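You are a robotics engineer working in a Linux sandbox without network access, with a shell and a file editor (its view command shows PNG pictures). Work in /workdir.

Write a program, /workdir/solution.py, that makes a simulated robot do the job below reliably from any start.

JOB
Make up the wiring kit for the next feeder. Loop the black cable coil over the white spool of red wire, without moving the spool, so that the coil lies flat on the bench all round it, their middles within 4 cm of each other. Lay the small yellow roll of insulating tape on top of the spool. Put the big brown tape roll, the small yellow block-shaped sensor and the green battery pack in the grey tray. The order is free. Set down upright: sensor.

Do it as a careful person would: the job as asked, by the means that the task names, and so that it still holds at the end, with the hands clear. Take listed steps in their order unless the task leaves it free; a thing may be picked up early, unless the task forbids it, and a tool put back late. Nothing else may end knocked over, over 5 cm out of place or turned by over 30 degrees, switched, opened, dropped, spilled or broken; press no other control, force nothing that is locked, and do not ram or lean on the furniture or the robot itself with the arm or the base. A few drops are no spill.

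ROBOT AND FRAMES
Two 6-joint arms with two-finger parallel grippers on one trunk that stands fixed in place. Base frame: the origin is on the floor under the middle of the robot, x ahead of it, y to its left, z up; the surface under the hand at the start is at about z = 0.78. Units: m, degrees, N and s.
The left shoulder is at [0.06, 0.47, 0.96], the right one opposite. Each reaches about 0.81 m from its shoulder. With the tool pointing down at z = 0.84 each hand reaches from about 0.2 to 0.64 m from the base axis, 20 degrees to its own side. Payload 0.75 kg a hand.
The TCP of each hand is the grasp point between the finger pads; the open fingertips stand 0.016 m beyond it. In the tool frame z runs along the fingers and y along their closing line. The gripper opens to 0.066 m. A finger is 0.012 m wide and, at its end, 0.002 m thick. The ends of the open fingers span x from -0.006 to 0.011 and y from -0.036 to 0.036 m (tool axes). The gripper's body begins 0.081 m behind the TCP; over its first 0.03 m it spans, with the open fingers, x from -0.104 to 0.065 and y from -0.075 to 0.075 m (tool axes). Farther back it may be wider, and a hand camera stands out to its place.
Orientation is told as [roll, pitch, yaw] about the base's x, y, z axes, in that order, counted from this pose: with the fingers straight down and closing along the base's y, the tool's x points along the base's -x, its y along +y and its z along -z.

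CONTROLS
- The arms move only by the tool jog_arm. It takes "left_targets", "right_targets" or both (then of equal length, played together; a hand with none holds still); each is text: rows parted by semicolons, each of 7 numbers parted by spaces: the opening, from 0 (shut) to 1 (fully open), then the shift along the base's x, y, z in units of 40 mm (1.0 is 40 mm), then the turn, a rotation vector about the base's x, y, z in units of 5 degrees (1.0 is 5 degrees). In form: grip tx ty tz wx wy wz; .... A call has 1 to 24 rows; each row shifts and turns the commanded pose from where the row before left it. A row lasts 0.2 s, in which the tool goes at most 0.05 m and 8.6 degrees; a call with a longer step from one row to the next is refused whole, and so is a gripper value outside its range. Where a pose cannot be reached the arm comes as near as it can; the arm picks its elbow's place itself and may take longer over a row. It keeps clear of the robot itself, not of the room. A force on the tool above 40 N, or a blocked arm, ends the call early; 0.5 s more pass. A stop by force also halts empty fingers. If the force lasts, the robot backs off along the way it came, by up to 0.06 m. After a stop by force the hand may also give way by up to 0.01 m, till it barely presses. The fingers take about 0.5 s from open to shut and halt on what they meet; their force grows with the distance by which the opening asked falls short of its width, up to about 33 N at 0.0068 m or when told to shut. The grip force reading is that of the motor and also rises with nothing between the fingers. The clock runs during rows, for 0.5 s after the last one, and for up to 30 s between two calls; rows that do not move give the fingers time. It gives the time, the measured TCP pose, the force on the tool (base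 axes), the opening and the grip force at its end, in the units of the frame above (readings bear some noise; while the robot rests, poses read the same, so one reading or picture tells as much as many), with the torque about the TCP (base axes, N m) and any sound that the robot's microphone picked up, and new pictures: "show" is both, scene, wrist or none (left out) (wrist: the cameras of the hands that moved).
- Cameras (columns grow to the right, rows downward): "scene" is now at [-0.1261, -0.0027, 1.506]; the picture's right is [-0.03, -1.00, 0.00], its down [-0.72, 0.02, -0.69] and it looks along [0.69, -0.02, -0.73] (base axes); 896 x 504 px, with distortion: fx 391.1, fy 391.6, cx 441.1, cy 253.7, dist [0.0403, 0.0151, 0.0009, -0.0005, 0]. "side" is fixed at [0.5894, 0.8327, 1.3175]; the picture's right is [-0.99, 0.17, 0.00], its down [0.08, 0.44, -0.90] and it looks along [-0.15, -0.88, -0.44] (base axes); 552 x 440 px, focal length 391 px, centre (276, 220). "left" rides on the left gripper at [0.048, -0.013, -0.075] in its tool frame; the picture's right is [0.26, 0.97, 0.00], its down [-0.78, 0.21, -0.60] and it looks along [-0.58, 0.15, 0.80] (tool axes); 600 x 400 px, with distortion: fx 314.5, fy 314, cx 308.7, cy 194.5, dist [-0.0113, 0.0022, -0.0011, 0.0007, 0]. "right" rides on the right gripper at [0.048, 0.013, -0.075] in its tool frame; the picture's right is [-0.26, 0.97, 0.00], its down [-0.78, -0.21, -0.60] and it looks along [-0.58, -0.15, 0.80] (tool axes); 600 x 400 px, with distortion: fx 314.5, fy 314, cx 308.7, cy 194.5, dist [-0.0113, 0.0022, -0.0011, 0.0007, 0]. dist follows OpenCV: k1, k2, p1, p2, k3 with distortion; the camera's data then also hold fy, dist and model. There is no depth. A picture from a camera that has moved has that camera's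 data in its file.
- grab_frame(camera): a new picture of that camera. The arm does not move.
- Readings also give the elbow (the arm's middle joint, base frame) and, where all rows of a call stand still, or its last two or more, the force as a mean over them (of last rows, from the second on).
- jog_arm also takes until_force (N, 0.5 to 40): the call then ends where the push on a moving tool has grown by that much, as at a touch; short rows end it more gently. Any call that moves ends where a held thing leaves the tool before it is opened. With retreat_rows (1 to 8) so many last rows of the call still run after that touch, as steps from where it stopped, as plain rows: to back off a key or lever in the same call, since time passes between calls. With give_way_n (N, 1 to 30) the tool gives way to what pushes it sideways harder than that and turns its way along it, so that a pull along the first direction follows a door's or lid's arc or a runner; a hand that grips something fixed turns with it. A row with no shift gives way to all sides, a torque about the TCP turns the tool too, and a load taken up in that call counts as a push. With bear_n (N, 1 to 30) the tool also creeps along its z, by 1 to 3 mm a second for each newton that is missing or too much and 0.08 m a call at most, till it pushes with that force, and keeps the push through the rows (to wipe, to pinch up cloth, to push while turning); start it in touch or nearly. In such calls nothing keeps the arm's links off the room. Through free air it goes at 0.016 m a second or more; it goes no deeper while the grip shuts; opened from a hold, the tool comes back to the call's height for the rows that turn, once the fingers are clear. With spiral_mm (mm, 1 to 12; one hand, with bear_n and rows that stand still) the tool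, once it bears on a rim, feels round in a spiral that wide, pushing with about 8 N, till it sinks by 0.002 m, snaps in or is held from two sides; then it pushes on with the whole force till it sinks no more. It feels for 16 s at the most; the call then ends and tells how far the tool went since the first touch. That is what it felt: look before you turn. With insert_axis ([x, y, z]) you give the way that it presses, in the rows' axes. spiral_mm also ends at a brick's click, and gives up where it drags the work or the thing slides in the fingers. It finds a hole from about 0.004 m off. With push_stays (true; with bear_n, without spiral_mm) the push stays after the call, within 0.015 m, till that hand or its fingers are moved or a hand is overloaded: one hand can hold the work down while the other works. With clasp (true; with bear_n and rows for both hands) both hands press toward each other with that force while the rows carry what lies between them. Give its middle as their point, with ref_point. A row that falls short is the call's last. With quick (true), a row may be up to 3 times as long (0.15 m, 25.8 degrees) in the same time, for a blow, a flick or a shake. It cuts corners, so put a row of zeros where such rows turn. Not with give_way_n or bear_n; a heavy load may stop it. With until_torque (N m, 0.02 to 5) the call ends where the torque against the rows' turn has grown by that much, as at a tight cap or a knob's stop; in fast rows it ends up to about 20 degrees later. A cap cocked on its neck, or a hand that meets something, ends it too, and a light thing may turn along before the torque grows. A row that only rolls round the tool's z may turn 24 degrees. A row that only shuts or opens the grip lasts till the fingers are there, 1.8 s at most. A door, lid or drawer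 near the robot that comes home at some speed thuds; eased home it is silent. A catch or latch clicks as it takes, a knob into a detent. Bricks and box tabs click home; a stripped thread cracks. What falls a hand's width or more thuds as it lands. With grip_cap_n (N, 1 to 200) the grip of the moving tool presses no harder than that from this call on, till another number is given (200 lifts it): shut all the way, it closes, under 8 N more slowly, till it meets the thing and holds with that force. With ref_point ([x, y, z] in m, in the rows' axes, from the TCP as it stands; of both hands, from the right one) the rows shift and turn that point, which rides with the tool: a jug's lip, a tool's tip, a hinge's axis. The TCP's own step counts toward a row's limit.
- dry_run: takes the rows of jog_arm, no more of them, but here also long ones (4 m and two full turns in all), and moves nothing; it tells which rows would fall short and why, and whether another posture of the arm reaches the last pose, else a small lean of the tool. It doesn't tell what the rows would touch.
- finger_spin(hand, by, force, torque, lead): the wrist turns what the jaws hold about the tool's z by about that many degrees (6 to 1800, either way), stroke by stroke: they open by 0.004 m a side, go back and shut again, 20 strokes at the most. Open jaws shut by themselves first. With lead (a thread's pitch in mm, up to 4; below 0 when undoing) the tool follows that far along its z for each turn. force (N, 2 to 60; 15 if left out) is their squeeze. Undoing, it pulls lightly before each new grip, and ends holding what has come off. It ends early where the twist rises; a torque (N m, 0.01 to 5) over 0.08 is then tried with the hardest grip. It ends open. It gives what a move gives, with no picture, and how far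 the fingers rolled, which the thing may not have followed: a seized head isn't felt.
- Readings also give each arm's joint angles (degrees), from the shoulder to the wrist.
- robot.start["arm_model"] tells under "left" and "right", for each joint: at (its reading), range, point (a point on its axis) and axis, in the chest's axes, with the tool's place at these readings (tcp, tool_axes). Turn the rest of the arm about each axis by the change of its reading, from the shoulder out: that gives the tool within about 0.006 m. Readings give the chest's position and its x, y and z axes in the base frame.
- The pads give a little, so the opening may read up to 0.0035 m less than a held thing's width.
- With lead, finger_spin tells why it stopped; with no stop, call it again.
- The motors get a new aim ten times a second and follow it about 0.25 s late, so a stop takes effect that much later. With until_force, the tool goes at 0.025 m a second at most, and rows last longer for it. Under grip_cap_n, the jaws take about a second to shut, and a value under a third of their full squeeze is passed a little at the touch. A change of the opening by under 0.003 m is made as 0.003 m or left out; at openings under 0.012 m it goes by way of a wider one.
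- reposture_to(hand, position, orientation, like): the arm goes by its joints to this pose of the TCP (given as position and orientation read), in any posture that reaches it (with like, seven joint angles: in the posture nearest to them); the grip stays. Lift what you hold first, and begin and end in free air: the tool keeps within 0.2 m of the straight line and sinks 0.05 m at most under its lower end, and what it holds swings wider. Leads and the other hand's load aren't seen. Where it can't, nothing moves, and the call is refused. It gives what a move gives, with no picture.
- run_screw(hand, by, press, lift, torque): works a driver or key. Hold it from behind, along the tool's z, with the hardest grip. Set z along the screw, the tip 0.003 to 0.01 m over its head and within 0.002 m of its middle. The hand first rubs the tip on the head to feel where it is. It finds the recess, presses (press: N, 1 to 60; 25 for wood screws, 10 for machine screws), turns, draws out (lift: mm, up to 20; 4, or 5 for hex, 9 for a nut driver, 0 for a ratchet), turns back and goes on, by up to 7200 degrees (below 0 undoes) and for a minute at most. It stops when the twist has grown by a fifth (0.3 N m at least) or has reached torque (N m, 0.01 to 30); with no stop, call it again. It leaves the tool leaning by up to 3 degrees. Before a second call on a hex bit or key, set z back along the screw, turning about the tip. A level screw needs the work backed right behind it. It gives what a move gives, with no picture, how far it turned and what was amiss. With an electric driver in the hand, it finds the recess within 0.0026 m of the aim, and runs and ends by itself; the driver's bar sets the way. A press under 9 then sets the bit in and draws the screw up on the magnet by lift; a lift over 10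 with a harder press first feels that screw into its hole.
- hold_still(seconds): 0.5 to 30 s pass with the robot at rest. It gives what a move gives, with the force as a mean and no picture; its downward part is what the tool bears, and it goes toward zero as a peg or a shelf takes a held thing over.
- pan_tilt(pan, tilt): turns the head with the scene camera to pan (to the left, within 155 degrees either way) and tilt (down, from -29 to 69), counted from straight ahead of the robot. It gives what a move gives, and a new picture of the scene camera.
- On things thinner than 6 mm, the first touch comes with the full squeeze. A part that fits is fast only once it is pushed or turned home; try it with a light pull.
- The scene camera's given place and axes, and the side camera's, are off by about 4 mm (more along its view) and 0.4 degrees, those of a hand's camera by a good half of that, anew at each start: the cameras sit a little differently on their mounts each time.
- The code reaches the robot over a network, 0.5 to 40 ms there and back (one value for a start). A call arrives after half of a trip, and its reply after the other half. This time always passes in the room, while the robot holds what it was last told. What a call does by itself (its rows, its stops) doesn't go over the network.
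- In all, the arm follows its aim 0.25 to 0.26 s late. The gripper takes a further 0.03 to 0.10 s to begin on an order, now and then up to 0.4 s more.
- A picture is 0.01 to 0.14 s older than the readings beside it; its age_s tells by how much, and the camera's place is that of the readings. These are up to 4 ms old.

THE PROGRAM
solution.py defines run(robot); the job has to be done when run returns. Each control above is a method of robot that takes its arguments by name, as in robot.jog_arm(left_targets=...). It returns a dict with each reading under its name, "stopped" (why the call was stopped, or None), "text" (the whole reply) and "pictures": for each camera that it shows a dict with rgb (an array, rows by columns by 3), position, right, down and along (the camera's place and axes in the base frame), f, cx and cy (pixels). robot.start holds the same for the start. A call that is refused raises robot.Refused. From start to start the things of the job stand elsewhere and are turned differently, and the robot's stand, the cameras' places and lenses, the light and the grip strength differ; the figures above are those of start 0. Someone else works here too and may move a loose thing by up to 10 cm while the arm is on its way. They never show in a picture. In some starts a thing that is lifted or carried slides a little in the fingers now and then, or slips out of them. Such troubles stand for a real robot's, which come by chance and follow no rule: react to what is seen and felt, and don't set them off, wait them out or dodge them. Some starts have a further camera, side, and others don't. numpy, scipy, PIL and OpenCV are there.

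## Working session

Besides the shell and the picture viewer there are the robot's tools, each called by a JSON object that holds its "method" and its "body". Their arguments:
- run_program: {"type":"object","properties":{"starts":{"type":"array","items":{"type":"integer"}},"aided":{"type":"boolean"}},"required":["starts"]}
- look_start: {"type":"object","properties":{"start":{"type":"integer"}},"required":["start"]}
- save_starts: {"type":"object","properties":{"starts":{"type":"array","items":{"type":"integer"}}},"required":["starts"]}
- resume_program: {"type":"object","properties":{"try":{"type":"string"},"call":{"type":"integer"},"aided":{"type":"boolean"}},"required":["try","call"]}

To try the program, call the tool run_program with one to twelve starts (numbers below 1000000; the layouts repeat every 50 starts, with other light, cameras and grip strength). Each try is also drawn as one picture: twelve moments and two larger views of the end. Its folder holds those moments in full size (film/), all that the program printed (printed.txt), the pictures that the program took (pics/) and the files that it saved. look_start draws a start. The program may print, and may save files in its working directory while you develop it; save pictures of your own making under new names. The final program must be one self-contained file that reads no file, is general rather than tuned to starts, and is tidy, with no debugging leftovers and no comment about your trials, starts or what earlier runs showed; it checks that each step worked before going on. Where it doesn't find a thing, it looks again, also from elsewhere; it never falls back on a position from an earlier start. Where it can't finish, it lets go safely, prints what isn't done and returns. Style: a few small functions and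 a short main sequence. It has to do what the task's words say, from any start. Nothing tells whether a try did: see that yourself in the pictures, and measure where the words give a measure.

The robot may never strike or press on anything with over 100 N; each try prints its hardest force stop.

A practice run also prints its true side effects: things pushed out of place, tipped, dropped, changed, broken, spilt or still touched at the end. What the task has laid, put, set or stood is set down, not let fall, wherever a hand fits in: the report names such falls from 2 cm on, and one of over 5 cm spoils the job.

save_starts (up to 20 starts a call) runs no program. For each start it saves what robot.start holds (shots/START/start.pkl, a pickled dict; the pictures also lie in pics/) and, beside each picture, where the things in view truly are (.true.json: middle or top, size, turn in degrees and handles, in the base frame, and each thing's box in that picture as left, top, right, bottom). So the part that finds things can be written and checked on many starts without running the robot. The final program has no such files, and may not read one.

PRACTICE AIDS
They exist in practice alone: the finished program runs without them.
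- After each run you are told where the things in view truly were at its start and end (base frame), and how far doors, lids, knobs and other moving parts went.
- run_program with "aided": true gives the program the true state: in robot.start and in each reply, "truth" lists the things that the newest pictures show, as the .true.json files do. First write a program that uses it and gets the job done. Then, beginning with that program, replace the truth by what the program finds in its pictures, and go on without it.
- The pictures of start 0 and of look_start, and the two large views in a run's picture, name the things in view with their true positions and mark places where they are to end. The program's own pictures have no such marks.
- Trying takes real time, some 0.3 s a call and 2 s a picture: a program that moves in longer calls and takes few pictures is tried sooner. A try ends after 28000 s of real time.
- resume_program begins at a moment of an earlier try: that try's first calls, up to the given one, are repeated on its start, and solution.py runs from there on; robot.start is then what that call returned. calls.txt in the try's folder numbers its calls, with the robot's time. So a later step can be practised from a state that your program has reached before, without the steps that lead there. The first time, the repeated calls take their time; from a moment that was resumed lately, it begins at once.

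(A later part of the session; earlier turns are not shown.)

```bash
cd /workdir; cat src/a_geometry.py src/h_arm.py; cat runs/031_start79/out.txt | cut -c1-330 | head -50
```

```text
"""Makes up the wiring kit: roll, sensor and battery into the tray, tape onto the spool, coil round it.

Things are found by fitting their known shapes to the pictures: first in the head camera, then in
the hand's camera, which guides the fingers. A pose is a 4 x 4 matrix in the base frame; a thing's
pose has its origin in the middle of its foot. Lengths are in metres, angles in degrees.
"""
import collections
import contextlib
import itertools

import cv2
import numpy as np
from scipy.spatial.transform import Rotation

BENCH = 0.78
UP = np.array([0.0, 0.0, 1.0])
YAWS = np.arange(0, 360, 15)


class Setback(Exception):
    """A step did not work out; it can be tried again from a fresh look."""


# ---------------------------------------------------------------- poses

def rigid(position=(0, 0, 0), rotation=np.eye(3)):
    """Pose(s) from position(s) and rotation matrix(es)."""
    position, rotation = np.asarray(position, float), np.asarray(rotation, float)
    pose = np.zeros(np.broadcast_shapes(position.shape[:-1], rotation.shape[:-2]) + (4, 4))
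    pose[..., :3, :3], pose[..., :3, 3], pose[..., 3, 3] = rotation, position, 1
    return pose


def turn(axes, *angles):
    """Rotation matrix(es) for turns about the given moving axes, such as 'ZY'."""
    angles = np.stack(np.broadcast_arrays(*angles), -1).astype(float)
    flat = Rotation.from_euler(axes, angles.reshape(-1, len(axes)), degrees=True).as_matrix()
    return flat.reshape(angles.shape[:-1] + (3, 3))


def standing(x, y, z, yaw=0.0):
    return rigid(np.stack(np.broadcast_arrays(x, y, z), -1), turn("Z", yaw))


def inverse(pose):
    return np.linalg.inv(pose)


def apply(pose, points):
    return points @ np.swapaxes(pose[..., :3, :3], -1, -2) + pose[..., None, :3, 3]


def shifted(pose, offset):
    return rigid(pose[..., :3, 3] + offset, pose[..., :3, :3])


def step_between(start, end):
    """Shift and rotation vector (radians) that lead from one pose to another."""
    return np.r_[end[:3, 3] - start[:3, 3], Rotation.from_matrix(end[:3, :3] @ start[:3, :3].T).as_rotvec()]


def stepped(pose, step):
    return rigid(pose[:3, 3] + step[:3], Rotation.from_rotvec(step[3:]).as_matrix() @ pose[:3, :3])


def bearing(vector):
    return np.degrees(np.arctan2(vector[..., 1], vector[..., 0]))


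def yaw_of(pose):
    return bearing(pose[..., :3, 0])


def tilt_of(pose):
    return np.degrees(np.arccos(np.clip(pose[..., 2, 2], -1, 1)))


def apart(first, second):
    """Distance between two poses as seen from above."""
    return np.linalg.norm(first[..., :2, 3] - second[..., :2, 3], axis=-1)


def wrapped(angle, period=360):
    return (angle + period / 2) % period - period / 2


def grid(*axes):
    return [values.ravel() for values in np.meshgrid(*axes)]


def unit(vectors):
    return vectors / (np.linalg.norm(vectors, axis=-1, keepdims=True) + 1e-12)


# ---------------------------------------------------------------- moving

FRICTION = np.array([0.1, 0.8, 0.35, 0.1, 0.15, 0.05])
LONGEST_REACH, TRAVEL_REACH = 0.577, 0.569
PARKED = {"left": rigid([0.3, 0.55, 1.06], turn("Z", 10) @ FINGERS_DOWN),
          "right": rigid([0.3, -0.55, 1.06], turn("Z", -10) @ FINGERS_DOWN)}


def within_reach(side, tool, reach=LONGEST_REACH):
    """The pose, drawn toward the shoulder if need be."""
    wrist = tool[:3, 3] - HAND * tool[:3, 2] - SHOULDERS[side]
    excess = np.hypot(*wrist[:2]) - np.sqrt(reach**2 - wrist[2]**2)
    return shifted(tool, -max(excess, 0) * unit(wrist * [1, 1, 0]))


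class Arm:
    """Moves one hand to true poses, making up for the joints' offsets, softness and friction."""

    def __init__(self, robot, world, side):
        self.robot, self.world, self.side = robot, world, side
        self.grip, self.parked = min(world.width(side) / FULL_OPENING, 1), False
        self.aim, self.slack = self.read_joints(), np.zeros(6)

    def read_joints(self):
        return joints_for(self.side, read_pose(self.world.reply, self.side))

    @property
    def tool(self):
        return self.world.tool(self.side)

    @property
    def load(self):
        return next((name for name, holder in self.world.holders.items() if holder == self.side), None)

    def has_lost_load(self):
        return self.load not in (None, "tray") and self.world.width(self.side) < 0.005

    def points(self):
        """Points of the hand and of what it holds, in the tool frame."""
        load = [apply(inverse(self.tool) @ self.world.pose(self.load), SHAPES[self.load].corners)] if self.load else []
        return np.vstack([*hand_points(self.world.width(self.side)), *load])

    def send(self, steps, **options):
        rows = [" ".join(f"{value:.4f}" for value in (self.grip, *step[:3] / 0.04, *np.degrees(step[3:]) / 5)) for step in steps]
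        for first in range(0, len(rows), 24):
            try:
                self.world.reply = self.robot.jog_arm(**{self.side + "_targets": ";".join(rows[first:first + 24])}, **options)
                trouble = self.world.reply["stopped"]
            except self.robot.Refused as refusal:
                trouble = f"refused: {refusal}"
            if trouble:
                self.aim, self.slack = self.read_joints(), np.zeros(6)
                raise Setback(f"the {self.side} arm stopped: {trouble}")

    def set_opening(self, opening):
        self.grip = min(opening / FULL_OPENING, 1)
        self.rest()

    def rest(self):
        self.send(np.zeros((3, 6)))

    def take_pictures(self):
        self.send(np.zeros((1, 6)), show="both")

    def follow(self, path, pace=0.028):
        """Runs through a list of true joint angles, easing in and out, at pace metres a row at most."""
        now = self.read_joints()
        path = np.vstack([now, np.clip(path - self.world.offsets(self.side), JOINTS_LOW - 8, JOINTS_HIGH + 5)])
        tools = tool_at(self.side, path)
        steps = np.array([step_between(*pair) for pair in zip(tools, tools[1:])])
        effort = np.r_[0, np.cumsum(np.max([np.linalg.norm(steps[:, :3], axis=1) / pace, np.linalg.norm(steps[:, 3:], axis=1) / 0.1,
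                                            np.abs(np.diff(path, axis=0)).max(1) / 7], 0))]
        speeds = np.ones(int(effort[-1] + 2.2))
        speeds[[0, -1]] = 0.4
        marks = np.cumsum(speeds) / speeds.sum() * effort[-1]
        aims, sag = [tool_at(self.side, self.aim)], self.aim - now - FRICTION * self.slack
        for joints in np.column_stack([np.interp(marks, effort, angles) for angles in path.T]):
            self.slack, now = np.clip(self.slack + (joints - now) / 0.25, -1, 1), joints
            self.aim = joints + sag + FRICTION * self.slack
            aims.append(tool_at(self.side, self.aim))
        self.parked = False
        self.send([step_between(*pair) for pair in zip(aims, aims[1:])] + [np.zeros(6)])

    def line(self, start, end):
        step = step_between(start, end)
        return np.array([joints_for(self.side, within_reach(self.side, stepped(start, step * k))) for k in np.linspace(0, 1, 9)[1:]])

    def miss(self, goal):
        """How far the hand is from a pose, with a degree counted as 2 mm."""
        step = step_between(self.tool, within_reach(self.side, goal))
        return max(np.linalg.norm(step[:3]), np.degrees(np.linalg.norm(step[3:])) * 0.002)

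    def move(self, goal, tolerance=0.002, pace=0.015, tries=5):
        """Goes straight to a pose, and corrects until it is there."""
        for _ in range(tries):
            if self.miss(goal) > tolerance:
                self.follow(self.line(self.tool, goal), pace)

    @property
    def travel_height(self):
        """The lowest that any part may pass over the bench; the coil may yet sag."""
        return BENCH + (0.135 if self.load == "coil" else 0.11)

    def raised(self, tool):
        rise = max(self.travel_height - apply(tool, self.points())[:, 2].min(), 0)
        return within_reach(self.side, shifted(tool, UP * rise), TRAVEL_REACH)

    def travel(self, goal, tolerance=0.004):
        """Goes up, over everything on the bench and down to a pose."""
        if self.miss(goal) > 0.03:
            self.move(self.raised(self.tool), 0.012, tries=3)
            start, end, points = self.tool, self.raised(goal), self.points()
            path = np.linspace(joints_for(self.side, start), joints_for(self.side, end), 25)
            for _ in range(3):
                tools = tool_at(self.side, path)
                rise = np.maximum(np.linspace(start[2, 3], end[2, 3], len(path)) - tools[:, 2, 3],
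                                  self.travel_height - apply(tools, points)[..., 2].min(1))
                path[:, :3] = [joints_for(self.side, within_reach(self.side, shifted(tool, UP * up)))[:3] for tool, up in zip(tools, rise)]
            self.follow(path[1:])
        self.move(goal, tolerance)

    def park(self):
        if not self.parked:
            self.travel(PARKED[self.side], 0.05)
            self.parked = True


  L0 c3 t10 survey spoo@s:found0.65/1.0e(2,-1,0) coil@s:found0.70/1.0e(5,-2,-1) roll@s:found0.69/1.0e(2,0,0) tape@s:found0.70/1.0e(2,-1,1) tray@s:found0.57/0.9 stam@s:found0.76/1.0e(4,3,-5,3d) batt@s:found0.63/1.0e(3,1,0,-2d) sens@s:found0.67/1.0e(3,0,1,3d)
PLAN tray left cost 10.1 tilt 28 w 0.005 q [-31.  30.  55.  25.  46. -55.] goal [0.666 0.116 0.78 ]
  L1 c6 t33 l spoo@s:0.67/1.0 coil@s:0.68/1.0 roll@s:0.68/1.0 tape@s:0.71/1.0 tray@s:0.65/0.7 stam@s:0.76/1.0 batt@s:0.63/1.0 sens@s:0.67/1.0 tray@l:moved0.43/0.7e(22,-11,0,12d)
Setback: the tray is not where it was (moved)
PLAN tray left cost 11.7 tilt 28 w 0.005 q [-37.  28.  53.  30.  54. -74.] goal [0.653 0.101 0.78 ]
  L2 c11 t42 l spoo@s:0.64/1.0 coil@s:0.68/1.0 roll@s:0.68/1.0 tape@s:0.70/1.0 tray@s:moved0.63/0.7e(3,4,0,-1d) stam@s:0.75/0.9 batt@s:0.64/1.0 sens@s:0.66/1.0 tray@l:gone0.15/0.5e(3,4,0,-1d)
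Setback: the tray is not where it was (gone)
  L3 c15 t54 survey spoo@s:0.65/1.0 coil@s:0.70/1.0 roll@s:0.68/1.0 tape@s:0.70/1.0 tray@s:found0.55/0.9 stam@s:0.77/1.0 batt@s:0.63/1.0 sens@s:0.67/1.0
PLAN tray left cost 10.2 tilt 28 w 0.005 q [-31.  29.  55.  25.  46. -55.] goal [0.667 0.116 0.78 ]
  L4 c18 t65 l spoo@s:0.66/1.0 coil@s:0.68/1.0 roll@s:0.68/1.0 tape@s:0.71/1.0 tray@s:0.66/0.7 stam@s:0.74/1.0 batt@s:0.64/1.0 sens@s:0.65/1.0 tray@l:moved0.48/0.7e(22,-9,0,11d)
Setback: the tray is not where it was (moved)
PLAN tray left cost 11.3 tilt 28 w 0.005 q [-37.  29.  53.  30.  53. -73.] goal [0.653 0.103 0.78 ]
  L5 c23 t74 l spoo@s:0.64/1.0 coil@s:0.68/1.0 roll@s:0.69/1.0 tape@s:0.70/1.0 tray@s:moved0.65/0.7e(4,4,0,-1d) stam@s:0.76/0.9 batt@s:0.64/1.0 sens@s:0.66/1.0 tray@l:gone0.13/0.5e(4,4,0,-1d)
Setback: the tray is not where it was (gone)
  L6 c27 t86 survey spoo@s:0.64/1.0 coil@s:0.69/1.0 roll@s:0.69/1.0 tape@s:0.71/1.0 tray@s:found0.56/0.9 stam@s:0.78/1.0 batt@s:0.63/1.0 sens@s:0.67/1.0
PLAN tray left cost 10.3 tilt 28 w 0.005 q [-31.  29.  54.  25.  46. -55.] goal [0.668 0.116 0.78 ]
  L7 c30 t100 l spoo@s:0.66/1.0 coil@s:0.67/1.0 roll@s:0.69/1.0 tape@s:0.70/1.0 tray@s:0.66/0.7 stam@s:0.78/1.0 batt@s:0.64/1.0 sens@s:0.65/1.0 tray@l:moved0.41/0.6e(20,-9,0,10d)
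Setback: the tray is not where it was (moved)
PLAN tray left cost 11.3 tilt 28 w 0.005 q [-34.  29.  54.  28.  50. -65.] goal [0.661 0.108 0.78 ]
  L8 c35 t108 l spoo@s:0.64/1.0 coil@s:0.68/1.0 roll@s:0.68/1.0 tape@s:0.70/1.0 tray@s:moved0.66/0.7e(5,4,0,-1d) stam@s:0.74/1.0 batt@s:0.64/1.0 sens@s:0.67/1.0 tray@l:gone0.16/0.5e(5,4,0,-1d)
Setback: the tray is not where it was (gone)
  L9 c64 t194 survey spoo@s:0.65/1.0 coil@s:0.68/1.0 roll@s:0.69/1.0 tape@s:0.70/1.0 tray@s:found0.56/0.9 stam@s:0.77/1.0 batt@s:0.64/1.0 sens@s:0.67/1.0 tray@l:found0.15/0.6 tray@l:found0.63/0.2 tray@l:found0.44/0.7e(2,-1,0,-1d) tray@l:found0.56/0.3 tray@r:found0.41/0.2 tray@r:found0.40/0.4 tray@r:found0.54/0.2 tray@r:found0.51
PLAN tray left cost 10.4 tilt 28 w 0.005 q [-31.  29.  54.  25.  46. -55.] goal [0.668 0.116 0.78 ]
  L10 c68 t212 l spoo@s:0.66/1.0 coil@s:0.70/1.0 roll@s:0.69/1.0 tape@s:0.70/1.0 tray@s:0.66/0.7 stam@s:0.75/1.0 batt@s:0.63/1.0 sens@s:0.65/1.0 tray@l:moved0.50/0.7e(21,-8,0,11d)
Setback: the tray is not where it was (moved)
PLAN tape right cost 2.8 tilt 28 w 0.014 q [ 42.  36.  56.  20.  48. -43.] goal [ 0.5   -0.032  0.844]
  L11 c76 t231 r spoo@s:0.61/1.0 coil@s:0.73/0.5 roll@s:0.69/1.0 tape@s:0.71/1.0 tray@s:moved0.57/0.9e(2,-1,0,-1d) stam@s:0.77/1.0 batt@s:0.64/1.0 sens@s:0.67/1.0 spoo@r:0.59/0.5e(4,0,0) tape@r:0.85/1.0e(2,-2,1)
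  L12 c79 t237 r spoo@s:0.59/0.5 coil@s:0.75/0.5 roll@s:0.69/1.0 tape@s:0.76/0.3 tray@s:0.57/0.9 stam@s:0.76/1.0 batt@s:0.64/1.0 sens@s:0.67/1.0 tape@r:0.84/0.8e(2,-3,1)
  L13 c83 t244 r spoo@s:0.64/0.6 coil@s:0.71/0.4 roll@s:0.69/1.0 tray@s:0.58/0.9 stam@s:0.77/1.0 batt@s:0.64/1.0 sens@s:0.67/1.0 tape@r:0.81/0.7e(2,-3,1)
    shut c84 width 0.0143 32.6
  L14 c87 t251 r spoo@s:0.51/0.4 coil@s:0.67/0.7 roll@s:0.69/1.0 tray@s:0.56/0.9 stam@s:0.78/1.0 batt@s:0.63/1.0 sens@s:0.66/1.0 spoo@r:0.46/0.4e(5,-2,0) tape@r*:0.88/0.6e(3,-3,1)
DROP tape 0.3 c 88
    !! 89 None ['heard: thud']
    shut c90 width 0.0 23.4
Setback: dropped on purpose
  L15 c95 t269 survey spoo@s:0.66/1.0 coil@s:0.70/1.0 roll@s:0.69/1.0 tape@s:found0.70/1.0e(4,-2,1) tray@s:0.56/0.9 stam@s:0.77/1.0 batt@s:0.63/1.0 sens@s:0.67/1.0
PLAN tape right cost 2.6 tilt 28 w 0.014 q [ 42.  36.  56.  20.  49. -43.] goal [ 0.501 -0.033  0.844]
  L16 c99 t281 r spoo@s:0.64/0.9 coil@s:0.68/0.6 roll@s:0.68/1.0 tape@s:0.69/1.0 tray@s:0.57/0.9 stam@s:0.77/1.0 batt@s:0.63/1.0 sens@s:0.67/1.0 spoo@r:0.46/0.7e(5,-2,0) tape@r:0.84/1.0e(3,-3,1)
  L17 c101 t287 r spoo@s:0.52/0.3 coil@s:0.69/0.6 roll@s:0.69/1.0 tray@s:0.58/0.9 stam@s:0.77/1.0 batt@s:0.63/1.0 sens@s:0.67/1.0 spoo@r:0.52/0.3e(5,-2,0) tape@r:0.85/0.8e(3,-3,1)
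  L18 c105 t294 r spoo@s:0.45/0.3 coil@s:0.68/0.5 roll@s:0.69/1.0 tray@s:0.57/0.9 stam@s:0.77/1.0 batt@s:0.64/1.0 sens@s:0.67/1.0 tape@r:0.74/0.7e(3,-3,1)
    shut c109 width 0.0143 33.4
  L19 c112 t305 r spoo@s:0.52/0.3 coil@s:0.65/0.8 roll@s:0.69/1.0 tray@s:0.61/0.8 stam@s:0.77/1.0 batt@s:0.63/1.0 sens@s:0.67/1.0 spoo@r:0.74/0.4e(5,-2,0) tape@r*:0.84/0.6e(4,-2,1 tilt 1/1)
  L20 c115 t311 r spoo@s:0.59/0.6 coil@s:0.68/0.9 roll@s:0.68/1.0 tray@s:0.60/0.6 stam@s:0.78/1.0 batt@s:0.63/1.0 sens@s:0.67/1.0 tape@r*:0.85/0.6e(3,-4,0 tilt 1/1)
    goal c115 tape held [ 0.011 -0.024  0.019] sag 27 q [ 44.  39.  53.  10.  50. -21.] z 0.844
  L21 c117 t314 r spoo@s:0.58/0.6 coil@s:0.68/0.9 roll@s:0.69/1.0 tray@s:0.60/0.6 stam@s:0.76/1.0 batt@s:0.63/1.0 sens@s:0.67/1.0 tape@r*:0.89/0.6e(3,-3,0)
  L22 c119 t318 r spoo@s:0.57/0.4 coil@s:0.68/0.9 roll@s:0.68/1.0 tray@s:0.60/0.7 stam@s:0.78/1.0 batt@s:0.63/1.0 sens@s:0.67/1.0 spoo@r:0.82/0.2e(4,-2,0) tape@r*:0.73/0.6e(3,-3,0 tilt 0/1)
    let go c122 tape lowest 0.2 tilt 0.6 F [13.0, 12.5, 10.9] 0.0139
  L23 c128 t334 r spoo@s:0.58/0.8 coil@s:0.69/1.0 roll@s:0.69/1.0 tape@s:0.77/0.7 tray@s:0.57/0.9 stam@s:0.78/1.0 batt@s:0.63/1.0 sens@s:0.67/1.0 spoo@r:0.59/0.2e(3,-2,0) tape@r:0.72/1.0e(3,-2,1)
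PLAN sensor left cost 2.8 tilt 30 w 0.040 q [-34.  26.  47.  17.  42. -33.] goal [0.623 0.143 0.784]
  L24 c132 t359 l spoo@s:0.60/0.9 coil@s:0.69/1.0 roll@s:0.77/1.0 tape@s:0.73/1.0 tray@s:0.57/0.9 stam@s:0.77/1.0 batt@s:0.64/0.6 sens@s:0.67/1.0 roll@l:moved0.53/0.5e(13,-39,0) batt@l:0.45/0.5e(2,0,0,8d) sens@l:0.71/1.0e(7,-5,1,8d)
```

```bash
cd /workdir; cat src/c_vision.py; cat rp.py; cat vw.py; cat s.sh; cat mk.sh
```

```text
# ---------------------------------------------------------------- seeing

LONG_OUTLINE = 1200  # pixels; so much of an edge counts as a whole view of a thing


def ramp(value, low, high):
    """0 at low, 1 at high."""
    return np.clip((value - low) / (high - low), 0, 1)


def colour_maps(image):
    """How well each pixel goes with each of the colours, from 0 to 1; the sensor's dark red lens passes for yellow."""
    hue, saturation, value = cv2.split(cv2.cvtColor(image, cv2.COLOR_RGB2HSV))
    red, green, blue = cv2.split(image)
    greenness = (2 * green - red - blue) / (2 * green + red + blue + 0.3)
    vivid = ramp(saturation, 0.16, 0.34) * ramp(value, 0.06, 0.14)
    red_hue = ramp(np.abs(wrapped(hue - 5)), 28, 16)
    neutral = ramp(greenness, 0.065, 0.025) * ramp(saturation * value, 0.24, 0.14)
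    return np.stack([
        np.maximum(vivid * ramp(hue, 31, 40) * ramp(hue, 80, 66), 0.7 * red_hue * ramp(saturation, 0.15, 0.3) * ramp(value, 0.36, 0.24)),
        vivid * ramp(hue, 12, 20) * ramp(hue, 52, 43),
        ramp(greenness, 0.02, 0.06) * ramp(hue, 125, 148) * ramp(hue, 205, 185),
        vivid * red_hue,
        ramp(saturation, 0.36, 0.2) * ramp(value, 0.2, 0.42) * ramp(greenness, 0.07, 0.03),
        neutral * ramp(value, 0.9, 0.7),
        neutral * ramp(value, 0.75, 0.35),
        np.maximum(ramp(value, 0.28, 0.16), 0.7 * neutral * ramp(value, 0.65, 0.4)),
        np.ones_like(hue)]).astype(np.float32)


class View:
    """One picture with its lens distortion and colour cast taken out, and what of the robot is in the way in it."""

    def __init__(self, picture, name, cast):
        self.name = name
        self.focal = np.array([picture["f"], picture.get("fy", picture["f"])])
        self.centre = np.array([picture["cx"], picture["cy"]])
        lens = np.array([[self.focal[0], 0, self.centre[0]], [0, self.focal[1], self.centre[1]], [0, 0, 1]])
        rgb = np.asarray(picture["rgb"], np.float32) / np.float32(255 * cast)
        rgb = cv2.undistort(rgb, lens, np.asarray(picture.get("dist", np.zeros(5)), float))
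        self.image = cv2.GaussianBlur(rgb, (0, 0), 0.7)
        self.colours = colour_maps(self.image)

    def set_camera(self, camera, robot_parts):
        self.camera, self.eye = camera, camera[:3, 3]
        clear = np.ones(self.image.shape[:2], np.uint8)
        for corners in robot_parts:
            cv2.fillConvexPoly(clear, cv2.convexHull(self.project(corners).astype(np.int32)), 0)
        self.clear = cv2.erode(clear, np.ones((7, 7)), borderValue=0)

    def project(self, points):
        local = (points - self.eye) @ self.camera[:3, :3]
        return self.centre + self.focal * local[..., :2] / np.maximum(local[..., 2:], 0.005)

    def nearest(self, pixels):
        height, width = self.clear.shape
        return np.clip(pixels[..., 1] + 0.5, 0, height - 1).astype(int), np.clip(pixels[..., 0] + 0.5, 0, width - 1).astype(int)

    @property
    def spans(self):
        """How many pixels far to look for an edge in the rounds of a fit."""
        return (4, 3, 2, 2) if self.name == "scene" else (14, 10, 7, 5, 3, 2, 2)

    def pixels_per_metre(self, pose):
        return self.focal[0] / max((pose[:3, 3] - self.eye) @ self.camera[:3, 2], 0.05)


class Outline:
    """The edge points of a shape that a view should show, with the colours on their two sides."""

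    def __init__(self, view, shape, pose, others=()):
        eye = apply(inverse(pose), view.eye[None])[0]
        facing = (shape.normals @ eye > shape.levels)[shape.faces]
        normals, colours = shape.normals[shape.faces], shape.colours[shape.faces]
        border = facing[:, 0] != facing[:, 1]
        crease = facing.all(1) & ((np.sum(normals[:, 0] * normals[:, 1], -1) < 0.8) | (colours[:, 0] != colours[:, 1]))
        chosen = np.flatnonzero(border | crease)
        side = np.where(facing[chosen, 0] & ~(crease[chosen] & (colours[chosen, 0] == ANY)), 0, 1)
        inward = np.cross(normals[chosen, side], shape.tangents[chosen]) * (1 - 2 * side)[:, None]
        points = apply(pose, shape.points[chosen])
        pixels = view.project(points)
        along = view.project(points + shape.tangents[chosen] @ pose[:3, :3].T * 1e-4) - pixels
        across = unit(along)[:, ::-1] * [1, -1]
        across *= np.sign(np.sum(across * (pixels - view.project(points + inward @ pose[:3, :3].T * 1e-4)), -1))[:, None]
        weight = np.linalg.norm(along, axis=-1) * 1e4 * shape.lengths[chosen]
        beyond = points + (across @ view.camera[:3, :2].T) * 0.0004
        own, seen, behind = self.look_past(view, beyond, [(shape, pose), *others])
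        outer = np.where(crease[chosen], colours[chosen, 1 - side], behind)
        inner = colours[chosen, side]
        weight *= np.where((inner == outer) | (inner == ANY), 0.35, 1) * ((inner != ANY) | (outer != ANY))
        self.whole = min(weight[own].sum() + 1e-9, LONG_OUTLINE)
        seen &= (weight > 0) & np.all(np.abs(pixels - view.centre) < view.centre + 100, -1)
        self.points, self.pixels, self.across = points[seen], pixels[seen], across[seen]
        self.inner, self.outer, self.weight = inner[seen], outer[seen], weight[seen]

    def thin_out(self, count):
        """Keeps so many points of equal weight."""
        if len(self.points) > count:
            kept = np.searchsorted(np.cumsum(self.weight), (np.arange(count) + 0.5) / count * self.weight.sum())
            self.points, self.across, self.inner, self.outer = (
                values[kept] for values in (self.points, self.across, self.inner, self.outer))
            self.weight = np.full(count, self.weight.sum() / count)

    @staticmethod
    def look_past(view, points, things):
        """Which points the first thing leaves in sight, which all the things do, and the colour behind each point."""
        first, colour, in_sight = np.full(len(points), np.inf), np.full(len(points), NOTHING), []
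        for shape, pose in things:
            local = inverse(pose)
            way, colours = shape.hits(apply(local, view.eye[None])[0], apply(local, points))
            if way.size:
                closer = way.min(1) < first
                first, colour = np.where(closer, way.min(1), first), np.where(closer, colours[way.argmin(1)], colour)
            in_sight.append((first - 1) * np.linalg.norm(points - view.eye, axis=-1) > -0.0025)
        return in_sight[0], in_sight[-1], colour

    def agreement(self, view, pixels, reach):
        """For candidate places (points x n x 2) of the edges: do the colours on both sides fit, and is the view free?"""
        inside = view.nearest(pixels - self.across[:, None] * reach)
        outside = view.nearest(pixels + self.across[:, None] * reach)
        inner, outer = self.inner[:, None], self.outer[:, None]
        telling = np.where((inner == TEAL) | (inner == ANY), 0, 0.8)
        beyond = np.where(outer == NOTHING, 1 - telling * view.colours[(inner, *outside)], view.colours[(outer, *outside)])
        change = np.linalg.norm(view.image[inside] - view.image[outside], axis=-1) / \
            (0.15 + (view.image[inside] + view.image[outside]).mean(-1))
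        free = view.clear[inside] * view.clear[outside]
        return view.colours[(inner, *inside)] * beyond, change, free


def nearest_edges(view, outline, span):
    """How far along its normal each outline point finds its edge in the picture, and how surely."""
    offsets = np.arange(-span - 1, span + 1.1, 0.5)
    pixels = outline.pixels[:, None] + outline.across[:, None] * offsets[:, None]
    sideways = outline.across[:, None, ::-1] * [1, -1]
    profile = sum(cv2.remap(view.image, (pixels + k * sideways).astype(np.float32), None, cv2.INTER_LINEAR)
                  for k in (-1.5, 0, 1.5)) / 3
    slope = np.linalg.norm(np.gradient(profile, 0.5, axis=1), axis=-1) / (0.15 + 2 * profile.mean(-1))
    peak = np.zeros_like(slope, bool)
    peak[:, 1:-1] = (slope[:, 1:-1] >= slope[:, :-2]) & (slope[:, 1:-1] > slope[:, 2:])
    fits, _, free = outline.agreement(view, pixels, 2.0)
    strength = peak * fits * free * slope**2 / (slope**2 + 0.03**2)
    best = np.argmax(strength * np.exp(-0.5 * (offsets / span)**2), 1).clip(1, len(offsets) - 2)
    rows = np.arange(len(best))
    before, at, after = (slope[rows, best + k] for k in (-1, 0, 1))
    fine = np.clip(0.25 * (before - after) / np.minimum(before - 2 * at + after, -1e-9), -0.25, 0.25)
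    return offsets[best] + fine, strength[rows, best], free[:, len(offsets) // 2]


def pixel_slopes(view, outline, origin):
    """How the edge points move along their normals with a shift and a turn about origin."""
    local = (outline.points - view.eye) @ view.camera[:3, :3]
    scaled = outline.across * view.focal / local[:, 2:]
    slope = np.c_[scaled, -np.sum(scaled * local[:, :2], -1) / local[:, 2]] @ view.camera[:3, :3].T
    return np.c_[slope, np.cross(outline.points - origin, slope)]


class Sighting:
    """A fitted pose; match is the share of its visible edges that were found, shown the share in sight."""

    def __init__(self, pose, match=0.0, shown=0.0, information=np.zeros((6, 6))):
        self.pose, self.match, self.shown, self.information = pose, match, shown, information


def doubt(level, height, tilt, yaw):
    """Covariance of a pose that is known within these standard deviations."""
    return np.diag(np.r_[level, level, height, np.radians([tilt, tilt, yaw])]**2)


def fit(view, shape, pose, information, others, spans, prior=None):
    """Draws the shape's outline onto the edges in the picture, held toward the prior pose."""
    prior = pose if prior is None else prior
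    for span in spans:
        outline = Outline(view, shape, pose, others)
        if len(outline.points) < 6:
            return Sighting(pose)
        offset, strength, free = nearest_edges(view, outline, span)
        slopes = pixel_slopes(view, outline, pose[:3, 3])
        weight = strength * outline.weight * min(0.12, 30 / ((outline.weight * free).sum() + 1e-9))
        step, pull = np.zeros(6), information @ step_between(pose, prior)
        for scale in (0.7 * span, 0.5 * span, 0.4 * span):
            robust = weight / (1 + ((offset - slopes @ step) / scale)**2)**2
            learnt = slopes.T @ (slopes * robust[:, None])
            step = np.linalg.solve(learnt + information, slopes.T @ (offset * robust) + pull)
        pose = stepped(pose, step)
    found = strength / (1 + ((offset - slopes @ step) / 1.5)**4)
    visible = (outline.weight * free).sum()
    return Sighting(pose, (found * outline.weight).sum() / (visible + 1e-9), visible / outline.whole, learnt)


def paint_match(view, shape, pose, others):
    """How well the colours within a shape's outline go with its faces; a face of any colour must not be yellow."""
    corners = view.project(apply(pose, shape.corners))
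    pixels = np.column_stack(grid(*np.linspace(corners.min(0), corners.max(0), 24).T))
    points, places = apply(view.camera, np.c_[(pixels - view.centre) / view.focal, np.ones(len(pixels))]), view.nearest(pixels)
    own, first = (Outline.look_past(view, points, [(shape, pose), *more])[2] for more in ((), others))
    weight = view.clear[places] * (own == first) * (own != NOTHING)
    return weight @ np.where(own == ANY, 1 - view.colours[YELLOW][places], view.colours[(own, *places)]) / (weight.sum() + 1e-9)


def search(view, shape, pose, radius, yaws, others=(), count=3):
    """Scores and poses of the best places within radius of the given pose, turned by one of the yaws."""
    scale = view.pixels_per_metre(pose)
    pitch = max(1.5 / scale, radius / 14, 0.002)
    steps = np.arange(-int(radius / pitch), int(radius / pitch) + 1) * pitch
    shifts = np.array([(x, y, 0) for x in steps for y in steps])
    middle = apply(pose, shape.corners).mean(0)
    poses = [standing(*middle, yaw) @ shifted(pose, -middle) for yaw in yaws]
    scores = np.zeros((len(poses), len(shifts)), np.float32)
    for score, candidate in zip(scores, poses):
        outline = Outline(view, shape, candidate, others)
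        outline.thin_out(48)
        pixels = view.project(outline.points[:, None] + shifts)
        fits, change, free = outline.agreement(view, pixels, max(1.5, 0.9 * pitch * scale))
        score += outline.weight @ (fits * free * change / (change + 0.12)) / (outline.weight @ free + 0.25 * outline.whole)
    best = scores.max(0)
    peaks = np.flatnonzero(best == cv2.dilate(best.reshape(len(steps), -1), np.ones((5, 5))).ravel())
    return [(best[k], shifted(poses[scores[:, k].argmax()], shifts[k])) for k in peaks[np.argsort(-best[peaks])[:count]]]


import dev,sys,os
from dev import *
from multiprocessing import Pool
Q=[0,0,0]
_l=dev.likeliest
def lk(name,ss,*a):
    r=_l(name,ss,*a); Q[:]=r[0].match,r[0].shown,ss[0].match,r[1]; return r
dev.likeliest=lk
def err(w,n):
    a=[t for t in w.reply.get('truth',[]) if t['name']==NAMES[n] and 'centre' in t]
    if not a: return None
    a=a[0]; p=w.pose(n); return np.r_[(apply(p,np.array([[0,0,BULKS[n][4]/2]]))[0]-a['centre'])*1000,0 if n in ROUND else wrapped(yaw_of(p)-a['yaw'],180),tilt_of(p)-a['tilt']].round().astype(int)
def one(run):
    L=load(run); out=[]; cnt=collections.Counter()
    for i in range(len(L)):
        w=world_at(L,i,0); cams=list(w.reply['pictures']); side=[c for c in cams if c in SIDES]
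        if not side or i==0 or L[i][0]['reply']['time']!=L[i][1]['reply']['time']: continue
        for n,h in w.holders.items():
            if h: w.loosen(n,grip_doubt(w.poses[n],.4))
        for cam in ('scene',side[0]):
            v=w.view(cam)
            for n in [n for n in SEARCH_ORDER if n in w.poses]:
                Q[:]=0,0,0,0; e0=err(w,n); r=(track_held if w.holders[n] else track)(w,v,n); e1=err(w,n); cnt[cam[0]+r[0]]+=1
                if r in('gone','moved') or Q[3] or (r=='hidden' and Q[0]): out.append(f"L{i}:{n[:4]}@{cam[0]}{'*'*bool(w.holders[n])}:{r}{'!'*int(Q[3])} {Q[0]:.2f}/{Q[1]:.1f}({Q[2]:.2f})"+(f' {e0}>{e1}' if Q[3] and r!='hidden' else ''))
    return run+' '+str(dict(cnt))+'\n  '+' | '.join(out)
if __name__=='__main__':
    runs=[os.path.basename(d) for a in sys.argv[1:] for d in sorted(glob.glob(f'runs/{a}*'))]
    with Pool(2) as P:
        for l in P.imap(one,runs): print(l)
from dev import *
import sys
# usage: run:L:cam:name ...   yellow = expected, red = after, green = truth
ims=[]; cache={}
for a in sys.argv[1:]:
    run,i,cam,name=a.split(':')[:4]; i=int(i); L=cache.get(run) or cache.setdefault(run,load(run)); w0,w1=world_at(L,i,0),world_at(L,i,1)
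    if cam=='s': cam='scene'
    else: cam='left' if cam=='l' else 'right'
    w0.reply=w1.reply; v=w0.view(cam); items=[]
    if name in w0.poses: items.append((SHAPES[name],w0.pose(name),(0,255,255)))
    if name in w1.poses: items.append((SHAPES[name],w1.pose(name),(0,0,255)))
    if cam=='scene' and items: im=np.zeros((280,420,3),'uint8'); im[:,70:350]=draw(v,items,280,w0.others(name),gamma=.7)
    else: im=cv2.resize(draw(v,items or [(SHAPES['tray'],w1.pose('tray'),(0,0,0))],420,w0.others(name),crop=False,gamma=.7),(420,280))
    cv2.putText(im,a,(3,12),0,.42,(255,255,255),1); ims.append(im)
ims+=[ims[0]*0]*(-len(ims)%3)
cv2.imwrite('v/a.png',np.vstack([np.hstack(ims[k:k+3]) for k in range(0,len(ims),3)]))
python3 sm.py $1 | sed -E 's/ down\[[^]]*\]//g; s/ w0\.[0-9]*//g; s/\| None none \| None none <The kit is made up.>/OK/; s/ calls.*//; s/ L[0-9]+:coil@s\*:moved[^)]*\)//g' | cut -c1-${2:-1500} | fold -w 250
#!/bin/bash
cd /workdir
if [ "$1" = final ]; then cat src/[a-y]_*.py > solution.py; else cat src/[a-z]_*.py > solution.py; fi
python3 -m py_compile solution.py; mkdir -p hist; tar czf hist/$(date +%d%H%M%S).tgz src/*.py; wc -l solution.py
```

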